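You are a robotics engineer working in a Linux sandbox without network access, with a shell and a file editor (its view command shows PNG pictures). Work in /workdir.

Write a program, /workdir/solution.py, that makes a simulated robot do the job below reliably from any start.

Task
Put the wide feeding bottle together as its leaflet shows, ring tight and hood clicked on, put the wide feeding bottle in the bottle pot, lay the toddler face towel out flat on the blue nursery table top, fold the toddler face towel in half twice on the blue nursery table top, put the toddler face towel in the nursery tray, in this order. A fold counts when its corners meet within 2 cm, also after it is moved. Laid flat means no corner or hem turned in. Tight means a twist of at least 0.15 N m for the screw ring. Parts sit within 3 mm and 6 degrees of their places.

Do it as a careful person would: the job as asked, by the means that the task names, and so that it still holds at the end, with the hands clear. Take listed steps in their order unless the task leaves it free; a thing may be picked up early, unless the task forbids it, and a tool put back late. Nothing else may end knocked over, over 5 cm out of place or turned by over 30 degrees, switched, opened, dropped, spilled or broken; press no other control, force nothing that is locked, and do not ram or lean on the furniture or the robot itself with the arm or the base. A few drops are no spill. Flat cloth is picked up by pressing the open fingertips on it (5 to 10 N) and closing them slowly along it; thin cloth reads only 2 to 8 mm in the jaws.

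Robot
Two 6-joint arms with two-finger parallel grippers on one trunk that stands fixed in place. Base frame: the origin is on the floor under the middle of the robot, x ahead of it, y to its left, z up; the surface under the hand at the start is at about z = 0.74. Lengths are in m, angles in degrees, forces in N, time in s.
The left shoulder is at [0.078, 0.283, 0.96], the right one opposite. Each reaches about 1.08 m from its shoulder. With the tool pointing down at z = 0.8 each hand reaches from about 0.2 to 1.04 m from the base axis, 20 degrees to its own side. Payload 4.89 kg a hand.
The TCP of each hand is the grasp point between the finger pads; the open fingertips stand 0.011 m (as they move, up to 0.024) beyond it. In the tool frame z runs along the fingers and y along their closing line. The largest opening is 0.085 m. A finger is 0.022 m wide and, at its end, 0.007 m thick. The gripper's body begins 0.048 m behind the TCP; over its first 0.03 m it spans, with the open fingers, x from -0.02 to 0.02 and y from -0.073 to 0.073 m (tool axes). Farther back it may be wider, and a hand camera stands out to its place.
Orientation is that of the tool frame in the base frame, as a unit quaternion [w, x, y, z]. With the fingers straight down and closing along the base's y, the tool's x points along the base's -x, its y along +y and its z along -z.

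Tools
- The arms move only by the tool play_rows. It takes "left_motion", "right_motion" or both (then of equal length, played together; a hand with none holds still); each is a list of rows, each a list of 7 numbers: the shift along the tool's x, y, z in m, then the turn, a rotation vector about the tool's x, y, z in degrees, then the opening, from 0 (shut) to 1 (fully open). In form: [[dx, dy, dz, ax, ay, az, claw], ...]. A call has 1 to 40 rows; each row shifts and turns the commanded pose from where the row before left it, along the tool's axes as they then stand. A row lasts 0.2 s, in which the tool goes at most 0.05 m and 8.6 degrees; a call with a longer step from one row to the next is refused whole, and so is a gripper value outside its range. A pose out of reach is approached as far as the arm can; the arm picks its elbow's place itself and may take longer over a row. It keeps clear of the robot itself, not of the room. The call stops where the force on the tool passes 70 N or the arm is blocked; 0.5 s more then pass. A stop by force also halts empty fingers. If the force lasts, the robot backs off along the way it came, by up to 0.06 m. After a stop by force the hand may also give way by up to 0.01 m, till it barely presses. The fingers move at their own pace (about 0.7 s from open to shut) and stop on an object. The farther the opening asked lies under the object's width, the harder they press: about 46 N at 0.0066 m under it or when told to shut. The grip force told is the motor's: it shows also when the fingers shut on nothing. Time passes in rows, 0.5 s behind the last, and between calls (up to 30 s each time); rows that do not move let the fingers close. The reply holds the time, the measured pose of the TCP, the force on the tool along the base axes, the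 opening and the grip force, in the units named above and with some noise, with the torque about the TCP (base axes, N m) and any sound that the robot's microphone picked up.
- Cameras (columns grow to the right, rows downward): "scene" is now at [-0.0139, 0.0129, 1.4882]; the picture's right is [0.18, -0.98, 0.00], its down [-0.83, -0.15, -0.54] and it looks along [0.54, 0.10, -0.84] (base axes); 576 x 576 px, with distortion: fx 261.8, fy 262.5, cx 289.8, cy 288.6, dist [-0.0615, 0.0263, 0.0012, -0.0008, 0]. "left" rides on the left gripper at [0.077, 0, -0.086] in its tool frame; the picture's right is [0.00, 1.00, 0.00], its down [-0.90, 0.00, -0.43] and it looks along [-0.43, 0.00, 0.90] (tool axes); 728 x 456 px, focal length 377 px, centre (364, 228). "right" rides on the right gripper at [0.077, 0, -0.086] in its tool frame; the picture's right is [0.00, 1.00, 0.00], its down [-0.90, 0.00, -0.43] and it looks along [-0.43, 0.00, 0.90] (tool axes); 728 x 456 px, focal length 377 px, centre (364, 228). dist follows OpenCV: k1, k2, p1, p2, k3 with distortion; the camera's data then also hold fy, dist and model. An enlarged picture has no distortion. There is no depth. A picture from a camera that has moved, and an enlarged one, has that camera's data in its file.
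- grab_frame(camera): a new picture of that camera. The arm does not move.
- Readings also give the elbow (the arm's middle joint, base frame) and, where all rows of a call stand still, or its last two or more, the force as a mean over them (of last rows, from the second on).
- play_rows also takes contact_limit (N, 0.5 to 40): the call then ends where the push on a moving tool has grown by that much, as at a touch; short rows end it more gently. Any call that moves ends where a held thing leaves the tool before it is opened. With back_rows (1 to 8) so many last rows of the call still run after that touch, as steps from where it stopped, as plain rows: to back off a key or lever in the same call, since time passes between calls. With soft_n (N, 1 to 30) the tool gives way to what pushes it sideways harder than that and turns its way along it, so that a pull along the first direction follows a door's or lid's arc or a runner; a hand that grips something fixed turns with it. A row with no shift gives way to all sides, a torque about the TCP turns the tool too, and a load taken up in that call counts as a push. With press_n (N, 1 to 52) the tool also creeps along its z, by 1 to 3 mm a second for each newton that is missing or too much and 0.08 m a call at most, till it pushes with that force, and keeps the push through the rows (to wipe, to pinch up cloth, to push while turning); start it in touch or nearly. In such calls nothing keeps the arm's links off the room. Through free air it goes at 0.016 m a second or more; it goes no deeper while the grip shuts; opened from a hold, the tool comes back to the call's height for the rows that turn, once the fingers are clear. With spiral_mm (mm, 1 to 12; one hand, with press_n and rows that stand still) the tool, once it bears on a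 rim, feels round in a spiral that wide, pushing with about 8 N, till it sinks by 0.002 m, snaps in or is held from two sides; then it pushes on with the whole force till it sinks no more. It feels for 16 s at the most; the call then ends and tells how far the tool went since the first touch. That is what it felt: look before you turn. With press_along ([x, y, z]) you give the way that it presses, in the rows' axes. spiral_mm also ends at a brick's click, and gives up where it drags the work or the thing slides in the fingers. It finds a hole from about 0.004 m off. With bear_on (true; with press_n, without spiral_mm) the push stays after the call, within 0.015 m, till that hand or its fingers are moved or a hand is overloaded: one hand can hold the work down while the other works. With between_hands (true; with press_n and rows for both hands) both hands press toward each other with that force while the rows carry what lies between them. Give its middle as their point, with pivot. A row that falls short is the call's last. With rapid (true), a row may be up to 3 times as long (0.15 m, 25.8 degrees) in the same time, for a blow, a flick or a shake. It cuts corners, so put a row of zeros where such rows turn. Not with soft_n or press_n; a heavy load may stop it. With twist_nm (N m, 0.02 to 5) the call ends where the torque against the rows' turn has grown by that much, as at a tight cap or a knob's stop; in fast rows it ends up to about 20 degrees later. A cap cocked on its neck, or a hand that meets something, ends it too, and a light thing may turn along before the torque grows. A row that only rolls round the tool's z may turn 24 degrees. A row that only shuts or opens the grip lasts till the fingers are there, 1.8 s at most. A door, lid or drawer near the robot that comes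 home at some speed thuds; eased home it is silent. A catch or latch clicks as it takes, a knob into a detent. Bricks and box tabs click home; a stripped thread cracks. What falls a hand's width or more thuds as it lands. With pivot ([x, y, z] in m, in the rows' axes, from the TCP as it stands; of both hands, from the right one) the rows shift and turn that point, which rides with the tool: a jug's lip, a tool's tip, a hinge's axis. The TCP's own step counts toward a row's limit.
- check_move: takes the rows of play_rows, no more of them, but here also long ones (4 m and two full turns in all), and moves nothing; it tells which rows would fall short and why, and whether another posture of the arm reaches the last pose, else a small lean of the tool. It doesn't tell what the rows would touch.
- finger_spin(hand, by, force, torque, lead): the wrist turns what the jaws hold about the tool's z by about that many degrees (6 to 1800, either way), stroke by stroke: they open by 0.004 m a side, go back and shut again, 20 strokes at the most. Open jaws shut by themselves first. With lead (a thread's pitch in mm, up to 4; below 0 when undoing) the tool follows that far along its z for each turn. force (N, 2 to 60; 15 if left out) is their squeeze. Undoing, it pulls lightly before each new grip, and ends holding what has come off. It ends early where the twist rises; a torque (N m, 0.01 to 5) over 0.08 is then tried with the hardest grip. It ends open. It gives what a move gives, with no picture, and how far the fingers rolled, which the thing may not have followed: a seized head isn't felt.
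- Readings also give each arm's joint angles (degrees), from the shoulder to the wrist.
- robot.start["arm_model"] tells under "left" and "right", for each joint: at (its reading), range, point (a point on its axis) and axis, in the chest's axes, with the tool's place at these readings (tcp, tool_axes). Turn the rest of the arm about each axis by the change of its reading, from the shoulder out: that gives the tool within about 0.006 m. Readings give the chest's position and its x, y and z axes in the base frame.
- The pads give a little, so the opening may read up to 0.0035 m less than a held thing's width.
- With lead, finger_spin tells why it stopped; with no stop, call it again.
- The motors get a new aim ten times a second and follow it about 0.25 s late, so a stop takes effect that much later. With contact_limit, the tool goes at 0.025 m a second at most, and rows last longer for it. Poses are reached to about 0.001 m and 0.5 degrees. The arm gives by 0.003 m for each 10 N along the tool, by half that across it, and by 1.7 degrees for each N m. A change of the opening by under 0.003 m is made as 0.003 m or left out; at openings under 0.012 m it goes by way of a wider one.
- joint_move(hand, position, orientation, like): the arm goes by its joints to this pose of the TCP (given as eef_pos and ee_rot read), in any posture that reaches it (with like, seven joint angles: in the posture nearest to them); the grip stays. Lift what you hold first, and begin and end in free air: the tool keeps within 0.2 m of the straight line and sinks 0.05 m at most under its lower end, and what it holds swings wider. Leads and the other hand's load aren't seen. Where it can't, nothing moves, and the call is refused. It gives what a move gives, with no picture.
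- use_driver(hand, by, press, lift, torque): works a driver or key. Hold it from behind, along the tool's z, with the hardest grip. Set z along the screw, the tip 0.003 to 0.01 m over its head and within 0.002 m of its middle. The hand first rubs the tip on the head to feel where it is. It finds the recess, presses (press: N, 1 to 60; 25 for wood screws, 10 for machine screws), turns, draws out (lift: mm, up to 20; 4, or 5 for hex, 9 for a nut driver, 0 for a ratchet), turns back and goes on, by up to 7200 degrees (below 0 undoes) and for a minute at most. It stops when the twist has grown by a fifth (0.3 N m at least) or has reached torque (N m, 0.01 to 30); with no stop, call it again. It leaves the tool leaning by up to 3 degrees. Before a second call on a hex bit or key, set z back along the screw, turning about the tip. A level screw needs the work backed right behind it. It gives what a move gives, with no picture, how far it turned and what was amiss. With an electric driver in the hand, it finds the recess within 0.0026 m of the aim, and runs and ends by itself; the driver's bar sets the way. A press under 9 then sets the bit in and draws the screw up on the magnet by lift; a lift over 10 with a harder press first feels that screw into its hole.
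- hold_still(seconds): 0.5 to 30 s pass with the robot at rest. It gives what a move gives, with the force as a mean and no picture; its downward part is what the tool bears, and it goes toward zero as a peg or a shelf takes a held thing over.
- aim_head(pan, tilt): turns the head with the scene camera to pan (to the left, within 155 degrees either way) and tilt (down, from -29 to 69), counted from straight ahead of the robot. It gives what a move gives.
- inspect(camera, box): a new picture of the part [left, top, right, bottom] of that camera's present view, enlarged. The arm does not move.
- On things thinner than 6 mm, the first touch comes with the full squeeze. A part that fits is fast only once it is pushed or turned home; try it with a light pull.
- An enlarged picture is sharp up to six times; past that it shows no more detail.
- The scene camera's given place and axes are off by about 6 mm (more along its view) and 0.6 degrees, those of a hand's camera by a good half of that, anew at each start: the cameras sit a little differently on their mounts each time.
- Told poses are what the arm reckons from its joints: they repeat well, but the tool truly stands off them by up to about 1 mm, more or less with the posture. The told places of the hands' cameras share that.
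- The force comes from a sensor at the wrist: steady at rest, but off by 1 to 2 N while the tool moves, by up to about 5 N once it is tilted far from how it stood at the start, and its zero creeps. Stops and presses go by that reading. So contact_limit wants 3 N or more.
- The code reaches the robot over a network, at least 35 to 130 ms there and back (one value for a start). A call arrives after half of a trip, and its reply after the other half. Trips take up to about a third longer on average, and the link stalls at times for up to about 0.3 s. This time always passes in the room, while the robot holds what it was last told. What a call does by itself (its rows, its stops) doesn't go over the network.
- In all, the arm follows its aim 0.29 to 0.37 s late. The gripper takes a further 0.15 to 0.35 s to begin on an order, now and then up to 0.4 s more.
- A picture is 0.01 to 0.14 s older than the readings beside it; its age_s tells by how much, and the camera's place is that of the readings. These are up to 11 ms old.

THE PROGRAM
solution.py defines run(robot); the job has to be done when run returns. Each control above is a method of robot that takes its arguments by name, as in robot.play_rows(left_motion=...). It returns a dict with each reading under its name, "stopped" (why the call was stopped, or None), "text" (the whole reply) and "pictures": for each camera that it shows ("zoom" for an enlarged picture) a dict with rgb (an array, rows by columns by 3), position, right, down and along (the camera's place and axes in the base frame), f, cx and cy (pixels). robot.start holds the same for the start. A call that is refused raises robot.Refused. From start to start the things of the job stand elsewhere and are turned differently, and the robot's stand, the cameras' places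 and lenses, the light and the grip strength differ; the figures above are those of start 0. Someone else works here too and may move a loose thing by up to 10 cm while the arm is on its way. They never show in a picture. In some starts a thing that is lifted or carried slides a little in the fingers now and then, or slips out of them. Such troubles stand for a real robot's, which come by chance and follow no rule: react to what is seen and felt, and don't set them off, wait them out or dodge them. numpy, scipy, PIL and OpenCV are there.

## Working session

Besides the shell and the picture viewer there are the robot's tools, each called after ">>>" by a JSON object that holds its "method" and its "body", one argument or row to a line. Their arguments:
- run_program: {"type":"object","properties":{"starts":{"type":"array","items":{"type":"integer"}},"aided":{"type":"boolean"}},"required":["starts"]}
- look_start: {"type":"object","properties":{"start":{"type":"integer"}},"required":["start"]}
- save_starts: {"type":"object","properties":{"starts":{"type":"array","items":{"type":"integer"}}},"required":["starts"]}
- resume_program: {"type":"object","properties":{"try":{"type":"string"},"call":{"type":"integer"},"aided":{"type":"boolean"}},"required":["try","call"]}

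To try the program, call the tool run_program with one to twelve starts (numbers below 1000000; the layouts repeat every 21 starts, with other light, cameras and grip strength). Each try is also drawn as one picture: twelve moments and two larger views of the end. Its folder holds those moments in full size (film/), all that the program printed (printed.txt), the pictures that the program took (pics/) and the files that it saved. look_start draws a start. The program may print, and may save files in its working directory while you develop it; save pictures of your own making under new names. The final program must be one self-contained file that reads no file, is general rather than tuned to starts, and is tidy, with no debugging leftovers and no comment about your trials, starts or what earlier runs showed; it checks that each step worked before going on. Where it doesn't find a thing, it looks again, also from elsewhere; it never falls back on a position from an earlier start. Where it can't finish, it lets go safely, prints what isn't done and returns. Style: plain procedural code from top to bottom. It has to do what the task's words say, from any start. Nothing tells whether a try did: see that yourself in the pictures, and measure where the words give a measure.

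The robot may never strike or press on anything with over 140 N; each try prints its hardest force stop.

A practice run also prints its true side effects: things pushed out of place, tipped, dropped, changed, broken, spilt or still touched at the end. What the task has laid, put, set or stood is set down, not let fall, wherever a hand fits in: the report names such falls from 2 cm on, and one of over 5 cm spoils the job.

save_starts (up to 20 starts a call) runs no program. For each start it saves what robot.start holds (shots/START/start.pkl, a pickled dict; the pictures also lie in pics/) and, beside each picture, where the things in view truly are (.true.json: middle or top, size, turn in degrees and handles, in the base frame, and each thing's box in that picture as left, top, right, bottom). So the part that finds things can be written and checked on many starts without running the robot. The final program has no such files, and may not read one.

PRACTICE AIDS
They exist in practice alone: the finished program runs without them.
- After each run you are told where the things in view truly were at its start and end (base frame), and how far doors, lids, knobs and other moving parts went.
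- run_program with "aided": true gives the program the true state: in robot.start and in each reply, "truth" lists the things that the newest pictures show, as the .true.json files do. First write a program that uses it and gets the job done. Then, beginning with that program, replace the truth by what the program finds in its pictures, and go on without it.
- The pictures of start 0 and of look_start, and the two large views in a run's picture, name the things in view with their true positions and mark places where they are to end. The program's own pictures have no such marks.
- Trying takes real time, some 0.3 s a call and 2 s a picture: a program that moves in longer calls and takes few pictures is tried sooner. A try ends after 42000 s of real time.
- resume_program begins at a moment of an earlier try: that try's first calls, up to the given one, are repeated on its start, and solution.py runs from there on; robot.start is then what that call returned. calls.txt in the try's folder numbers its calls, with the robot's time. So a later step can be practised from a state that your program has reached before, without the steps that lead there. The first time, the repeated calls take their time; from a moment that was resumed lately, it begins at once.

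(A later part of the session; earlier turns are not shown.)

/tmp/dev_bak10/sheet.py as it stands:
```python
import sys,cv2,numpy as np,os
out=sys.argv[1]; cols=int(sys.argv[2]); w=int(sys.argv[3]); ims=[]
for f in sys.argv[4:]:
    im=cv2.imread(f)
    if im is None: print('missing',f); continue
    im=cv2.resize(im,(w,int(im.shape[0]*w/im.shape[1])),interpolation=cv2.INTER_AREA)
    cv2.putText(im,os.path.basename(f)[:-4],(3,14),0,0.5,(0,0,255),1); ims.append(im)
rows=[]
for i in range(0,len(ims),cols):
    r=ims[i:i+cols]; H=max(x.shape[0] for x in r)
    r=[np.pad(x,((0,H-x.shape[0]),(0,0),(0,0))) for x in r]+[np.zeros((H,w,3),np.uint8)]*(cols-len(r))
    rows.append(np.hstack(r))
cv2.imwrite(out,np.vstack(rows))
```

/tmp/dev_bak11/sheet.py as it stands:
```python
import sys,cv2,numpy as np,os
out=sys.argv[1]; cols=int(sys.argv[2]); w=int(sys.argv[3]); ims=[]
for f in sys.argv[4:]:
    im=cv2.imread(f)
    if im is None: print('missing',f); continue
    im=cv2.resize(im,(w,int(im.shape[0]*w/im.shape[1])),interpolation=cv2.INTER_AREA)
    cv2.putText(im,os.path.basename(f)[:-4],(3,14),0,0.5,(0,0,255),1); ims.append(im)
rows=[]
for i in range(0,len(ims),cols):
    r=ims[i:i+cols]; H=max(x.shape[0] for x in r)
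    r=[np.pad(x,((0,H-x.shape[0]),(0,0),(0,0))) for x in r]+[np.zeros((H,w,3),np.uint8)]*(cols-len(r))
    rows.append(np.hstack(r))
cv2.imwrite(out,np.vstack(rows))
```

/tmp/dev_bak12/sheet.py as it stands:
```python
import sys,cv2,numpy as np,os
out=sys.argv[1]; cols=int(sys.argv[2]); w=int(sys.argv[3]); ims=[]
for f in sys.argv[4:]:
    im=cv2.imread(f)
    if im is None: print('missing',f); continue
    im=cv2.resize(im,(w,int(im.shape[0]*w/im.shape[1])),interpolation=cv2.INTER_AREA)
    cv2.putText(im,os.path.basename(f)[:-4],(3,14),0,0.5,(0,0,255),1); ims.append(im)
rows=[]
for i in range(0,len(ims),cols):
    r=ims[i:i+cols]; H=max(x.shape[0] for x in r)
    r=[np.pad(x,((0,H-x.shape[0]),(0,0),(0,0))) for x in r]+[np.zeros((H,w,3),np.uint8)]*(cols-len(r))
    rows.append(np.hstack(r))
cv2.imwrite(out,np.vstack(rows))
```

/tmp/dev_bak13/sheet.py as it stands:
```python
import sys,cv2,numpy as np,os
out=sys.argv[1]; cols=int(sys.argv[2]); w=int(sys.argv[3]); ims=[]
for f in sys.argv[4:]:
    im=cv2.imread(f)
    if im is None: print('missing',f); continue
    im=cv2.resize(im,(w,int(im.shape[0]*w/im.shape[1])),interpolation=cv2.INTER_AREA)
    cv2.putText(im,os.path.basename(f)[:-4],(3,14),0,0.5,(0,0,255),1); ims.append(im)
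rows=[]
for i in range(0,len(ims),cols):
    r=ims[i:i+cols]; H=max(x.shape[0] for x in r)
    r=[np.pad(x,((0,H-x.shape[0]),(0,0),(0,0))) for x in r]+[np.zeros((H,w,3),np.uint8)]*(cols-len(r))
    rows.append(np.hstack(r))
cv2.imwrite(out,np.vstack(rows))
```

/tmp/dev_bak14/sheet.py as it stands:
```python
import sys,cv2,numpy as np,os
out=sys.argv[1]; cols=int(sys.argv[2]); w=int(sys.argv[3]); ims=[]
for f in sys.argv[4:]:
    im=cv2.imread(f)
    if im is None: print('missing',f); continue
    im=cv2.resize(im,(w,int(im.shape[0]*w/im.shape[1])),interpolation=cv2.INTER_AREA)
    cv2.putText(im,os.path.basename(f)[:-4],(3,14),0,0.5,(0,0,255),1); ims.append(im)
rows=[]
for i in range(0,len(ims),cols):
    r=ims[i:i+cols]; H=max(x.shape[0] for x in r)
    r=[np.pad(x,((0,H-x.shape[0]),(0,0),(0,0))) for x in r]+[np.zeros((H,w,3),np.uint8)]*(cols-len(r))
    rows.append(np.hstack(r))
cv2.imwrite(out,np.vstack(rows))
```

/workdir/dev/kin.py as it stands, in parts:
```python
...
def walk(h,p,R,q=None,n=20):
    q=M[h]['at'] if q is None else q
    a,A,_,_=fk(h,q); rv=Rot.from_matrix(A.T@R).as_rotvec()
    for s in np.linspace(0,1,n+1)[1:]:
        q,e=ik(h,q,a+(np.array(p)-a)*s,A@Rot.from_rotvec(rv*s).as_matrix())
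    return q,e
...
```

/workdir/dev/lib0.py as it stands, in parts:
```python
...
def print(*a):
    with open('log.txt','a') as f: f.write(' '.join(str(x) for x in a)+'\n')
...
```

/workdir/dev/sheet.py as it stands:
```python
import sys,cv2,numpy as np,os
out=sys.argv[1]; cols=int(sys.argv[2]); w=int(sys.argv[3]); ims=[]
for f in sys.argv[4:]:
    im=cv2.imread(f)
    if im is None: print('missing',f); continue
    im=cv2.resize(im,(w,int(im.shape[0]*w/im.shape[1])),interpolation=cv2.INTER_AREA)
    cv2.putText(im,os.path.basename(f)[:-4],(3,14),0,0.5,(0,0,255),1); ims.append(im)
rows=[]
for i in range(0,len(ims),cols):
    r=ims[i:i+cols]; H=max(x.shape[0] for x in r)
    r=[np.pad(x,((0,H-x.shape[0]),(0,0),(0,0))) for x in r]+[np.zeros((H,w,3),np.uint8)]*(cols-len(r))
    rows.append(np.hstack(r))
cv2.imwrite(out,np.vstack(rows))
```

View /tmp/a.png

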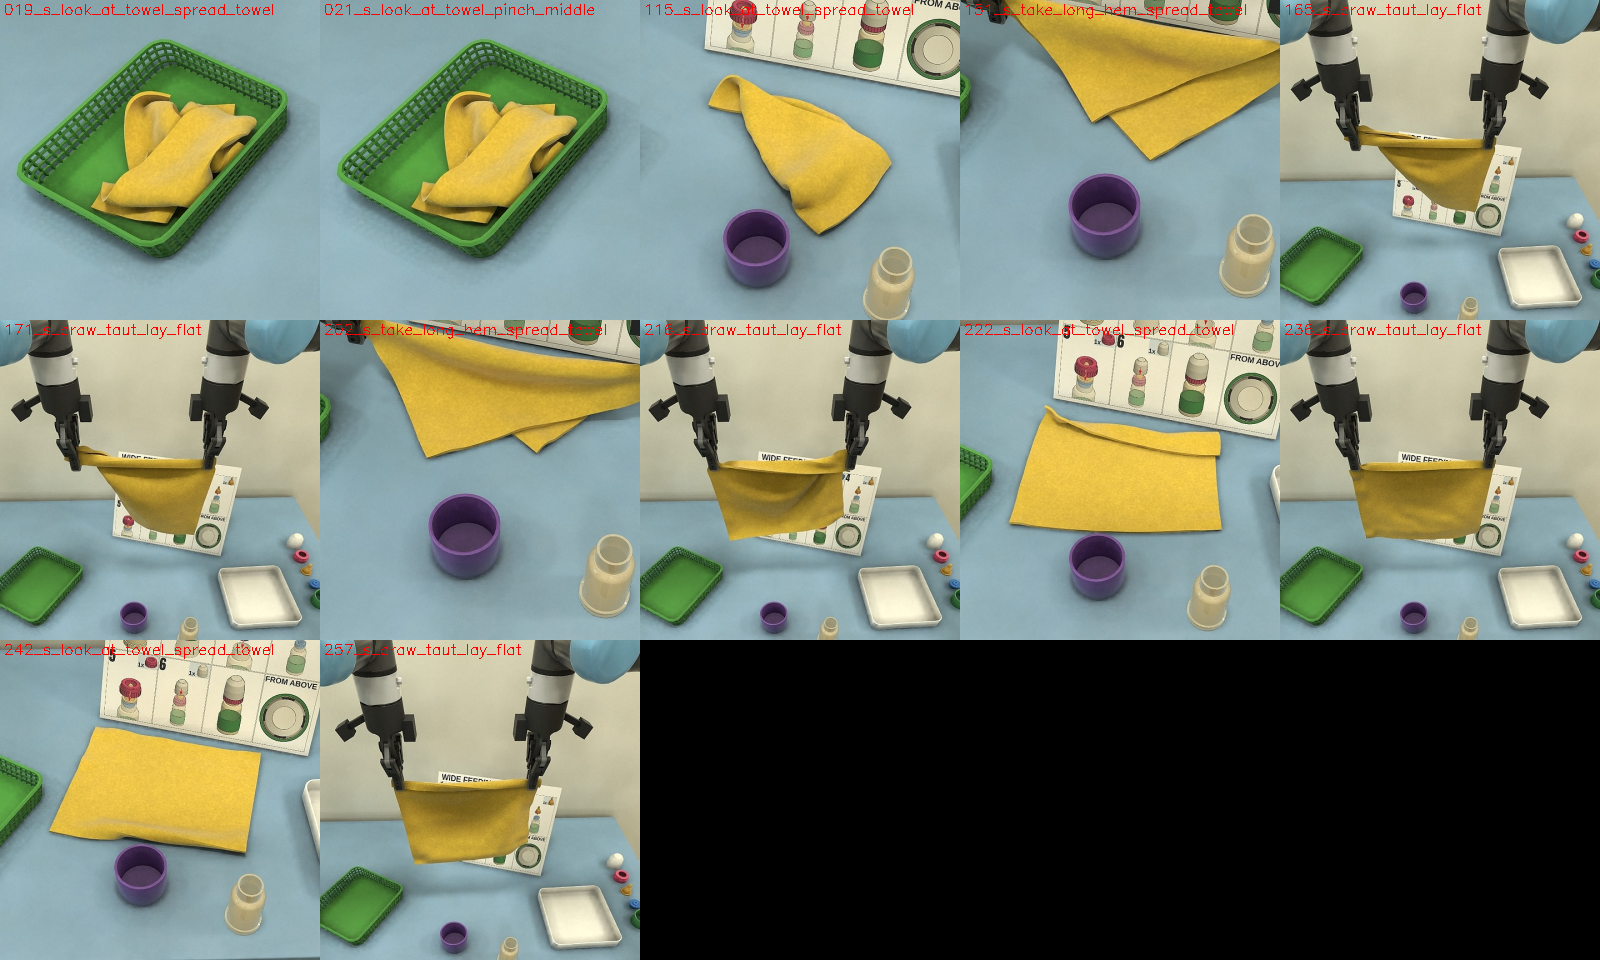

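```bash
cd /workdir && grep -n "GIVEUP" -B6 runs/039_start95/log.txt | cut -c1-200 | head -12; cd runs/039_start95; grep "take_lowest_tip" log.txt | grep PIC | grep towel | cut -c1-150 | head -14;  python3 ../../dev/sheet.py /tmp/a.png 4 400 $(ls *.jpg | grep -E "take_lowest" | head -24 | awk 'NR%4==1||NR%4==0')
```

```text
14-#12 48s close_on:616<clear_parts<experiment R(347.4,-122.8,854.5) o74.5 F(-0.3,0.3,0.6) T(-4,-4,0) {'contact_limit': 6} 
15-#13 PIC 013_r_close_on_clear_parts
16-    find_near bottle 0.75 d(-1,0)
17-#14 50s close_on:628<clear_parts<experiment R(347.4,-122.8,854.7) o35.7 F(-0.3,0.5,0.7)  
18-#15 51s carry:578<put_in_pot<clear_parts R(346.8,-123.2,931.1) o0.0 F(0.3,0.2,0.1)  row 5 (right hand): the held thing left the tool
19-#16 53s lose:562<carry<put_in_pot R(346.8,-123.2,930.9) o60.4 F(0.3,0.2,-0.2)  
20:GIVEUP the bottle slipped out of the hand
#33 PIC 033_r_take_lowest_tip_take_lowest_tip towel (616,85,1327) (655,-24,1276) (636,22,1443) (621,130,1291) open 0.17
#35 PIC 035_r_take_lowest_tip_take_lowest_tip towel (615,85,1327) (650,-24,1275) (637,23,1442) (620,133,1292) open 0.18
#37 PIC 037_r_take_lowest_tip_take_lowest_tip towel (615,85,1327) (650,-25,1275) (637,23,1442) (621,131,1291) open 0.18
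#39 PIC 039_r_take_lowest_tip_take_lowest_tip towel (615,85,1327) (652,-24,1275) (637,23,1442) (621,131,1291) open 0.17
#45 PIC 045_l_take_lowest_tip_take_lowest_tip towel (555,-5,1147) (600,-100,1276) (640,-24,1311) (549,-56,1161) open 0.14
#47 PIC 047_l_take_lowest_tip_take_lowest_tip towel (550,-1,1148) (597,-98,1275) (639,-25,1310) (544,-51,1162) open 0.14
#49 PIC 049_l_take_lowest_tip_take_lowest_tip towel (541,-2,1150) (597,-98,1275) (638,-23,1310) (539,-55,1162) open 0.14
#51 PIC 051_l_take_lowest_tip_take_lowest_tip towel (538,-1,1151) (595,-95,1274) (638,-22,1310) (532,-50,1163) open 0.14
#58 PIC 058_r_take_lowest_tip_take_lowest_tip towel (565,88,1430) (605,85,1253) (669,29,1244) (585,56,1405) open 0.15
#60 PIC 060_r_take_lowest_tip_take_lowest_tip towel (565,88,1430) (608,92,1255) (670,34,1244) (585,56,1405) open 0.15
#62 PIC 062_r_take_lowest_tip_take_lowest_tip towel (565,87,1430) (607,87,1254) (670,31,1244) (585,55,1404) open 0.15
#71 PIC 071_l_take_lowest_tip_take_lowest_tip towel (569,-24,1132) (637,-73,1268) (641,-55,1386) (533,-30,1203) open 0.13
#73 PIC 073_l_take_lowest_tip_take_lowest_tip towel (571,-23,1133) (643,-71,1268) (640,-56,1385) (533,-26,1203) open 0.14
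#75 PIC 075_l_take_lowest_tip_take_lowest_tip towel (566,-14,1134) (640,-74,1269) (641,-56,1386) (530,-20,1204) open 0.13
```

View /tmp/a.png

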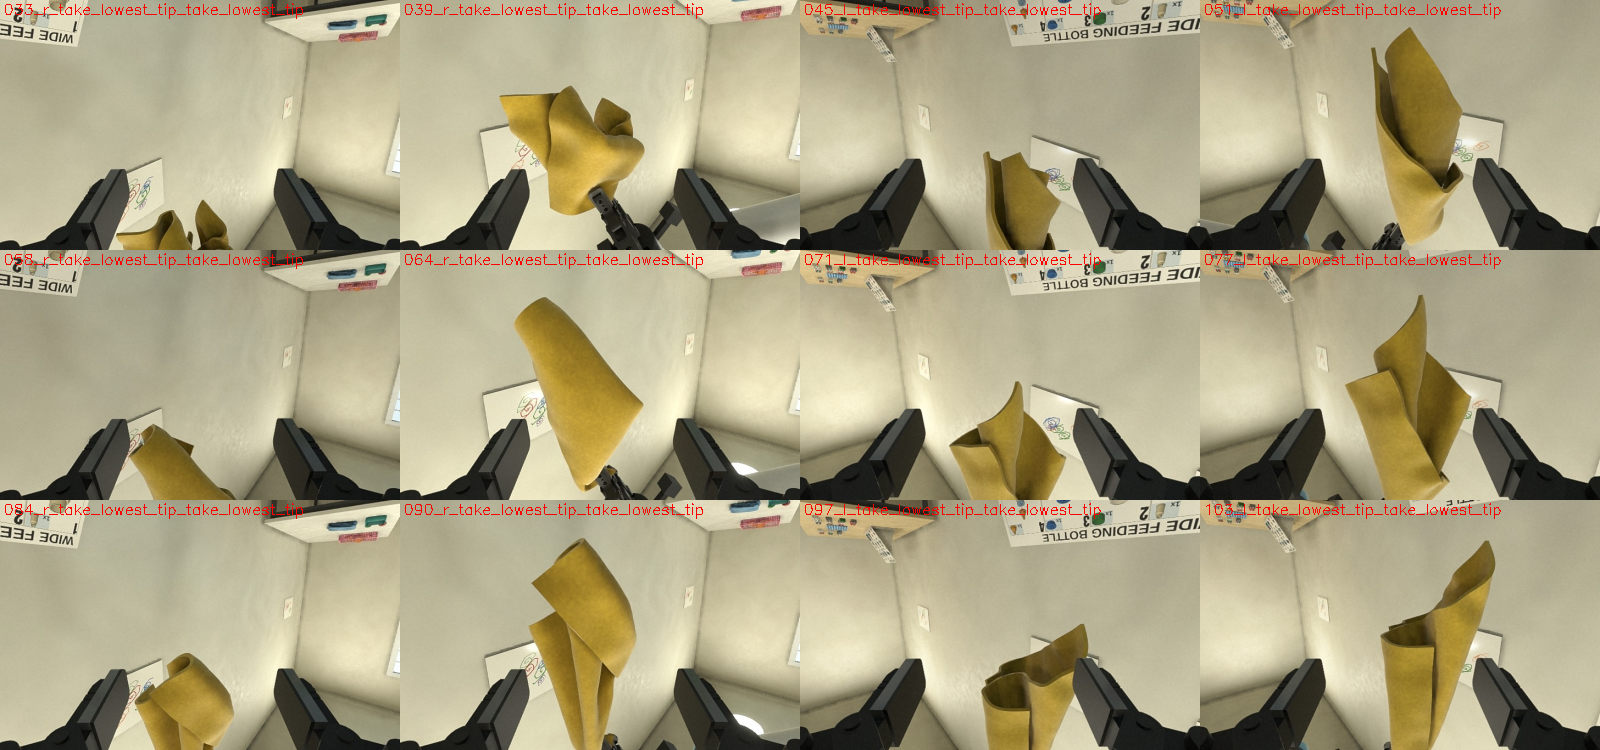

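```bash
cd /workdir && grep -H "left the tool" runs/0[0-3]*/log.txt | cut -c1-175 | sed 's/runs\///; s/\/log.txt//' | head -50; echo; ls -d runs/0{13,20,24,25,26,27,28,38,39}_* | wc -l; grep -c "" runs/038_start66/calls.txt; head -5 runs/038_start66/calls.txt | cut -c1-200
```

```text
007_start12:[44.4 w131] grip right p=[0.4905, 0.1764, 0.7705] yaw=-0.0 F=[0.7, 0.1, 0.0] T=[-0.03, 0.08, -0.01] op=0.0373 gf=13.7 [3.77, 0.43, 6.79] STOP ['stoppe
007_start16:[6.9 w24]  right p=[0.5675, -0.2648, 0.919] yaw=-0.2 F=[-0.2, -0.1, 0.5] T=[0.04, -0.02, 0.01] op=0.0 gf=33.4  STOP ['stopped in row 3 (right hand): t
007_start16:[10.7 w38] grip right p=[0.6299, 0.0195, 0.7669] yaw=-0.3 F=[0.4, 0.5, 0.3] T=[-0.03, 0.04, 0.0] op=0.0305 gf=13.9 [-0.31, -0.15, 0.77] STOP ['stopped
007_start2:[92.2 w484]  left p=[0.4673, 0.038, 0.8614] yaw=-13.3 F=[0.8, 0.8, -0.6] T=[-0.1, 0.12, -0.01] op=0.0 gf=27.8  STOP ['stopped in row 3 (left hand): the
007_start2:[112.7 w605]  left p=[0.4658, 0.0356, 0.8613] yaw=-12.2 F=[0.1, 0.8, -0.4] T=[-0.1, 0.02, -0.02] op=0.0 gf=29.7  STOP ['stopped in row 3 (left hand): t
007_start3:[49.6 w157] grip right p=[0.6361, -0.0342, 0.7668] yaw=-152.3 F=[-0.1, 0.1, 0.0] T=[0.01, 0.0, 0.0] op=0.0224 gf=2.5 [0.24, -0.35, 0.28] STOP ['stopped
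007_start6:[48.2 w155]  right p=[0.5125, -0.0623, 0.8015] yaw=-0.1 F=[-0.2, -0.3, -0.5] T=[0.04, -0.03, -0.01] op=0.0224 gf=4.8  STOP ['stopped in row 1 (right ha
007_start6:[51.8 w166]  right p=[0.5362, -0.0301, 0.8198] yaw=-0.1 F=[-0.2, -0.5, -0.5] T=[0.07, -0.03, -0.01] op=0.0212 gf=0.2  STOP ['stopped in row 16 (right h
008_start18:[73.4 w223]  left p=[0.6453, 0.2244, 1.1328] yaw=-45.0 F=[0.3, -0.1, -0.7] T=[0.01, 0.05, -0.02] op=0.0 gf=29.2 [-0.8, -0.94, 0.1] STOP ['stopped in r
008_start19:[95.4 w507] pinched w=0.07 left p=[0.6273, 0.2181, 0.7795] yaw=-58.4 F=[0.6, -1.2, 5.0] T=[-0.02, 0.28, -0.01] op=0.026 gf=0.9 [-1.1, -2.16, 8.39] STO
008_start19:[95.4 w511] pinched w=0.07 right p=[0.6392, 0.062, 0.7708] yaw=66.7 F=[-0.6, 0.6, 2.9] T=[0.11, 0.1, 0.01] op=0.026 gf=1.3 [-1.3, 0.9, 4.87] STOP ['st
008_start6:[92.5 w252]  right p=[0.5143, -0.0599, 0.775] yaw=-40.3 F=[-0.4, 0.0, -0.9] T=[0.01, -0.06, -0.02] op=0.0316 gf=0.1 [-0.66, -0.28, -0.77] STOP ['stoppe
008_start6:[215.2 w747]  right p=[0.6641, 0.0318, 0.8238] yaw=-0.2 F=[-0.6, -0.5, 0.1] T=[0.07, -0.09, 0.0] op=0.0324 gf=0.0  STOP ['stopped in row 14 (right hand
009_start13:#41 72s park:337<survey<search R(424.5,105.1,864.7) o61.2 F(0.1,-0.2,-0.2)  row 3 (right hand): the held thing left the tool
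009_start9:#57 94s close_on:550<fetch<centre_bottle R(705.3,-351.5,854.4) o41.6 F(0.6,0.5,2)  row 1 (right hand): the held thing left the tool
013_start0:#190 389s pinch:1003<grip_corners<spread_towel L(387.2,258,781.3) o5.2 F(0.3,-0.1,0.1) R(526.6,84.8,777.9) o0.0 F(0.9,0.8,0.2)  row 3 (right hand): the
013_start0:#215 452s pinch:1003<grip_corners<spread_towel L(616.2,335.4,780) o6.8 F(-0.1,-0.2,0.5) R(675.7,55.9,778.8) o0.0 F(0.8,0.3,0.1)  row 3 (right hand): th
013_start13:#275 551s pinch:1003<grip_corners<spread_towel L(345.1,299.3,781) o0.0 F(0.6,-0.6,-0.4) R(344.5,9.2,779.7) o0.0 F(-0.9,0.1,-0.6)  row 3 (right hand): 
013_start3:#207 395s pinch:1003<pull_from_heap<spread_towel L(519.5,37.4,779.8) o0.0 F(0,0.7,0.6)  row 3 (left hand): the held thing left the tool
013_start9:#174 355s lift_and_lay:1048<spread_towel<do_towel L(577.6,276.2,1099.8) o3.2 F(-0.4,0.2,-0.5) R(594.1,21.2,1099.9) o0.0 F(0.6,0.6,-0.8)  row 15 (right 
020_start16:#28 47s close_on:601<fetch<bring_over_bottle R(628.4,15.5,764.2) o29.1 F(0.8,-0.4,0)  row 7 (right hand): the held thing left the tool
020_start3:#89 149s carry:554<bring_over_bottle<start_ring R(527.2,154.3,924.6) o10.0 F(0.4,0.3,-0.4)  row 11 (right hand): the held thing left the tool heard: th
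025_start13:#17 52s carry:570<set_down<clear_parts L(523.3,240.6,934.2) o0.0 F(0.1,0.5,0.2)  row 7 (left hand): the held thing left the tool
038_start66:#10 13s carry:578<set_down<stand_bottle_clear R(541.2,69.7,930.1) o0.0 F(0.1,0,0)  row 8 (right hand): the held thing left the tool heard: thud
038_start66:#274 451s pinch:1188<pinch<pinch_corners L(648.7,187.3,767.7) o5.2 F(-0.5,-1.5,2.7) T(17,14,-7) R(643.9,-81.8,779.8) o32.8 F(0.5,-0.5,0.1) T(6,8,-1) {
038_start70:#89 155s close_on:623<fetch<bring_over_bottle R(722.3,24.2,774.4) o22.7 F(0.2,-0.1,0.2)  row 1 (right hand): the held thing left the tool
038_start76:#55 94s carry:578<bring_over_bottle<mount_on_neck R(471.2,258.7,914.1) o0.0 F(0.2,-0.3,0)  row 10 (right hand): the held thing left the tool heard: th
038_start81:#79 140s close_on:623<fetch<bring_over_bottle R(615.7,-82,774.6) o22.8 F(0.3,-0.1,0.4)  row 1 (right hand): the held thing left the tool
039_start95:#15 51s carry:578<put_in_pot<clear_parts R(346.8,-123.2,931.1) o0.0 F(0.3,0.2,0.1)  row 5 (right hand): the held thing left the tool

53
489
1 1.7 s play_rows
2 1.8 s grab_frame
3 3.1 s inspect
4 6.0 s play_rows
5 6.1 s grab_frame
```

```bash
cd /workdir && cat dev/kin.py | cut -c1-220; ls runs/038_start76/*.jpg | sed 's/.*\///' | sed -n 14,30p | tr '\n' ' '; ls runs/038_start66/*.jpg | sed 's/.*\///' | sed -n 1,14p | tr '\n' ' '; ls runs/038_start70/*.jpg | sed 's/.*\///' | sed -n 1,50p | tr '\n' ' '
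```

```text
import numpy as np,pickle
from scipy.spatial.transform import Rotation as Rot
M=pickle.load(open('/workdir/shots/0/start.pkl','rb'))['arm_model']
def fk(h,q):
    m=M[h]; R=np.eye(3); t=np.array([0,0,0.96]); pts=[];ax=[]
    for i in range(7):
        p=np.array(m['point'][i]);a=np.array(m['axis'][i])
        pts.append(R@p+t);ax.append(R@a)
        if i==2: continue
        r=Rot.from_rotvec(a/np.linalg.norm(a)*np.radians(q[i]-m['at'][i])).as_matrix()
        t=t+R@(p-r@p);R=R@r
    return R@np.array(m['tcp'])+t,R@np.array(m['tool_axes']).T,np.array(pts),np.array(ax)
def ik(h,q,p,R):
    q=np.array(q,float)
    for it in range(60):
        a,A,pts,ax=fk(h,q)
        e=np.r_[p-a,0.3*Rot.from_matrix(R@A.T).as_rotvec()]
        if np.linalg.norm(e)<1e-4: break
        J=np.vstack([np.cross(ax,a-pts).T,0.3*ax.T])
        d=J.T@np.linalg.solve(J@J.T+1e-4*np.eye(6),e)
        q+=np.degrees(d*min(1,0.2/np.abs(d).max()))
        q=np.clip(q,*np.array(M[h]['range']).T)
    return q,np.linalg.norm(e)
def down(yaw=0., tilt=0., roll=0.):
    return Rot.from_euler('z',yaw,degrees=True).as_matrix()@np.diag([-1.,1,-1])@Rot.from_euler('y',tilt,degrees=True).as_matrix()@Rot.from_euler('x',roll,degrees=True).as_matrix()
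def walk(h,p,R,q=None,n=20):
    q=M[h]['at'] if q is None else q
    a,A,_,_=fk(h,q); rv=Rot.from_matrix(A.T@R).as_rotvec()
    for s in np.linspace(0,1,n+1)[1:]:
        q,e=ik(h,q,a+(np.array(p)-a)*s,A@Rot.from_rotvec(rv*s).as_matrix())
    return q,e
if __name__=='__main__':
    np.set_printoptions(precision=3,suppress=True,linewidth=200)
    for P in ([0.5,0,1.0],[0.55,-0.05,1.0],[0.45,0.0,1.0]):
      for yaw in (-45,-60,-75,-90):
        for tilt in (-90,-75):
            q,e=walk('left',P,down(yaw,tilt)); a,A,pts,ax=fk('left',q)
            print(P,yaw,tilt,'err %.4f'%e,np.round(q),'elbow',pts[3],'w1',pts[4],'w2',pts[5])
    for h,s in(('right',1),):
      for z in (0.76,0.95,1.1,1.2):
        out=[]
        for y in (-0.1,0,0.1,0.2,0.3,0.4):
            xs=[x for x in np.arange(0.3,1.0,0.02) if walk(h,[x,y*s,z],down(),n=3)[1]<1e-3]
            out.append((y,round(float(max(xs)),2) if xs else None))
        print(h,z,out)
048_r_glance_close_on.jpg 051_r_close_on_fetch.jpg 059_s_search_close_on.jpg 060_s_survey_search.jpg 062_r_glance_close_on.jpg 065_r_close_on_fetch.jpg 071_r_glance_close_on.jpg 074_r_close_on_fetch.jpg 079_r_glance_close_on.jpg 082_r_close_on_fetch.jpg 087_r_glance_close_on.jpg 090_r_close_on_fetch.jpg 096_r_glance_close_on.jpg 099_r_close_on_fetch.jpg 105_r_glance_close_on.jpg 108_r_close_on_fetch.jpg 113_s_look_at_towel_spread_towel.jpg 002_s_begin_experiment.jpg 003_s_survey_begin.jpg 005_r_glance_close_on.jpg 008_r_close_on_stand_bottle_clear.jpg 013_s_search_close_on.jpg 014_s_survey_search.jpg 016_l_glance_search.jpg 018_l_glance_search.jpg 020_l_glance_search.jpg 022_l_glance_search.jpg 025_r_glance_search.jpg 027_r_glance_search.jpg 029_s_look_at_towel_spread_towel.jpg 030_s_survey_look_at_towel.jpg 002_s_begin_experiment.jpg 003_s_survey_begin.jpg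 005_r_glance_close_on.jpg 008_r_close_on_stand_bottle_clear.jpg 015_r_glance_close_on.jpg 018_r_close_on_fetch.jpg 023_r_glance_close_on.jpg 026_r_close_on_fetch.jpg 030_r_bring_over_bottle_mount_sleeve.jpg 036_r_seen_on_bottle_mount_sleeve.jpg 037_r_level_sleeve_mount_sleeve.jpg 043_r_glance_close_on.jpg 046_r_close_on_fetch.jpg 050_r_seen_on_bottle_mount_sleeve.jpg 052_r_glance_close_on.jpg 055_r_close_on_fetch.jpg 061_r_glance_close_on.jpg 064_r_close_on_fetch.jpg 068_r_bring_over_bottle_mount_on_neck.jpg 072_r_seen_on_bottle_mount_on_neck.jpg 074_r_glance_close_on.jpg 077_r_close_on_fetch.jpg 085_r_glance_close_on.jpg 088_r_close_on_fetch.jpg 092_r_bring_over_bottle_mount_on_neck.jpg 097_r_seen_on_bottle_mount_on_neck.jpg 099_r_glance_close_on.jpg 102_r_close_on_fetch.jpg 107_r_glance_close_on.jpg 110_r_close_on_fetch.jpg 114_r_bring_over_bottle_start_ring.jpg 119_r_start_ring_experiment.jpg 121_r_start_ring_experiment.jpg 134_r_seen_on_bottle_tighten_ring.jpg 136_r_glance_close_on.jpg 139_r_close_on_fetch.jpg 143_r_bring_over_bottle_mount_hood.jpg 150_r_glance_put_in_pot.jpg 153_r_put_in_pot_experiment.jpg 158_s_look_at_towel_spread_towel.jpg 159_s_look_at_towel_spread_towel.jpg 160_s_look_at_towel_pinch_middle.jpg 161_s_look_at_towel_pinch_middle.jpg 164_l_pinch_middle_take_up.jpg 173_r_take_lowest_tip_take_lowest_tip.jpg 175_r_take_lowest_tip_take_lowest_tip.jpg 177_r_take_lowest_tip_take_lowest_tip.jpg 179_r_take_lowest_tip_take_lowest_tip.jpg 185_l_take_lowest_tip_take_lowest_tip.jpg 187_l_take_lowest_tip_take_lowest_tip.jpg 
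```

```bash
cd /workdir && python3 dev/sheet.py /tmp/a.png 2 728 runs/038_start76/048*.jpg runs/038_start76/062*.jpg runs/038_start66/018*.jpg runs/038_start70/107*.jpg; cat > /tmp/k.py <<'EOF'
import sys; sys.path.insert(0,'/workdir/dev'); from kin import *
def ax(y,t): return Rot.from_euler('ZYX',[y,t,0],degrees=True).as_matrix()@np.diag([-1.,1,-1])
def path(h,P,yaw,tilt,z):
    q=M[h]['at']; worst=0
    for y,t,zz in [(yaw*k/4,0,.925) for k in range(5)]+[(yaw,tilt*k/4,.925) for k in range(1,5)]+[(yaw,tilt,.85),(yaw,tilt,z)]:
        q,e=walk(h,[*P,zz],ax(y,t),q,n=2); worst=max(worst,e)
    return q,worst,fk(h,q)[2]
for yaw in (-90,-120,-150):
  for tilt,z in((60,.76),(75,.8)):
    print('yaw',yaw,'tilt',tilt)
    for x in (.35,.5,.65,.8):
        print('  ',x,' | '.join((lambda q,e,p: f"{'ok' if e<1e-3 else 'NO'} q5 {q[5]:4.0f} q6 {q[6]:4.0f} w({p[4][0]:.2f},{p[4][1]:.2f},{p[4][2]:.2f})")(*path('right',(x,y),yaw,tilt,z)) for y in (-.15,0,.15)))
print(M['right']['range'])
EOF
python3 /tmp/k.py
```

```text
yaw -90 tilt 60
   0.35 ok q5   33 q6   62 w(0.23,-0.46,0.92) | ok q5   33 q6  117 w(0.29,-0.36,0.84) | ok q5   44 q6  144 w(0.36,-0.20,0.81)
   0.5 ok q5   31 q6   71 w(0.38,-0.47,0.91) | ok q5   31 q6  109 w(0.43,-0.35,0.85) | ok q5   39 q6  134 w(0.48,-0.21,0.82)
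   0.65 ok q5   31 q6   76 w(0.54,-0.47,0.90) | ok q5   31 q6  104 w(0.57,-0.35,0.86) | ok q5   36 q6  126 w(0.61,-0.21,0.83)
   0.8 ok q5   30 q6   79 w(0.69,-0.48,0.90) | ok q5   31 q6  102 w(0.71,-0.35,0.86) | NO q5   34 q6  121 w(0.75,-0.21,0.84)
yaw -90 tilt 75
   0.35 ok q5   25 q6   35 w(0.25,-0.48,0.94) | ok q5   18 q6  124 w(0.29,-0.37,0.81) | ok q5   35 q6  157 w(0.38,-0.22,0.77)
   0.5 ok q5   20 q6   48 w(0.40,-0.49,0.93) | ok q5   16 q6  114 w(0.42,-0.37,0.82) | ok q5   28 q6  149 w(0.50,-0.22,0.78)
   0.65 ok q5   18 q6   57 w(0.55,-0.49,0.92) | ok q5   16 q6  109 w(0.57,-0.37,0.83) | ok q5   23 q6  142 w(0.63,-0.22,0.79)
   0.8 ok q5   17 q6   63 w(0.69,-0.50,0.91) | ok q5   16 q6  105 w(0.71,-0.37,0.84) | NO q5   21 q6  136 w(0.76,-0.23,0.79)
yaw -120 tilt 60
   0.35 NO q5   33 q6  118 w(0.12,-0.43,0.84) | ok q5   61 q6  161 w(0.25,-0.32,0.80) | ok q5   78 q6  173 w(0.30,-0.16,0.80)
   0.5 ok q5   37 q6  129 w(0.29,-0.45,0.83) | ok q5   53 q6  155 w(0.37,-0.32,0.80) | ok q5   68 q6  166 w(0.42,-0.17,0.80)
   0.65 ok q5   38 q6  132 w(0.45,-0.45,0.82) | ok q5   50 q6  151 w(0.51,-0.32,0.81) | ok q5   61 q6  162 w(0.55,-0.17,0.80)
   0.8 ok q5   39 q6  134 w(0.61,-0.45,0.82) | ok q5   48 q6  148 w(0.65,-0.32,0.81) | NO q5   57 q6  158 w(0.69,-0.17,0.80)
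yaw -120 tilt 75
   0.35 NO q5   16 q6  109 w(0.09,-0.43,0.83) | NO q5   54 q6  169 w(0.25,-0.33,0.77) | NO q5   76 q6  175 w(0.31,-0.16,0.77)
   0.5 ok q5   23 q6  141 w(0.29,-0.46,0.79) | ok q5   46 q6  165 w(0.38,-0.33,0.77) | ok q5   64 q6  172 w(0.43,-0.17,0.77)
   0.65 ok q5   26 q6  147 w(0.46,-0.47,0.78) | ok q5   42 q6  163 w(0.52,-0.33,0.77) | ok q5   56 q6  170 w(0.56,-0.18,0.77)
   0.8 ok q5   28 q6  150 w(0.61,-0.47,0.78) | ok q5   40 q6  161 w(0.66,-0.33,0.77) | NO q5   51 q6  168 w(0.70,-0.18,0.77)
yaw -150 tilt 60
   0.35 NO q5   77 q6  172 w(0.08,-0.41,0.84) | NO q5  105 q6  175 w(0.23,-0.23,0.80) | NO q5  116 q6  175 w(0.25,-0.07,0.80)
   0.5 ok q5   70 q6  168 w(0.28,-0.39,0.80) | NO q5   91 q6  175 w(0.34,-0.24,0.79) | NO q5  104 q6  175 w(0.37,-0.08,0.80)
   0.65 ok q5   68 q6  166 w(0.42,-0.39,0.80) | NO q5   84 q6  175 w(0.47,-0.24,0.79) | NO q5   95 q6  175 w(0.50,-0.09,0.79)
   0.8 ok q5   67 q6  166 w(0.57,-0.38,0.80) | ok q5   79 q6  174 w(0.61,-0.24,0.79) | NO q5   89 q6  175 w(0.64,-0.09,0.79)
yaw -150 tilt 75
   0.35 NO q5   73 q6  175 w(0.06,-0.41,0.84) | NO q5  108 q6  175 w(0.23,-0.22,0.77) | NO q5  121 q6  175 w(0.25,-0.05,0.77)
   0.5 NO q5   65 q6  173 w(0.28,-0.40,0.77) | NO q5   91 q6  175 w(0.34,-0.24,0.77) | NO q5  107 q6  175 w(0.37,-0.07,0.77)
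   0.65 ok q5   64 q6  172 w(0.42,-0.40,0.77) | NO q5   82 q6  175 w(0.47,-0.24,0.77) | NO q5   96 q6  175 w(0.50,-0.08,0.77)
   0.8 ok q5   63 q6  172 w(0.57,-0.39,0.77) | NO q5   77 q6  175 w(0.61,-0.25,0.77) | NO q5   89 q6  175 w(0.64,-0.09,0.77)
[[-170.0, 170.0], [-95.0, 112.0], [0.0, 0.0], [2.0, 164.0], [-66.0, 273.0], [-170.0, 170.0], [-175.0, 175.0]]
```

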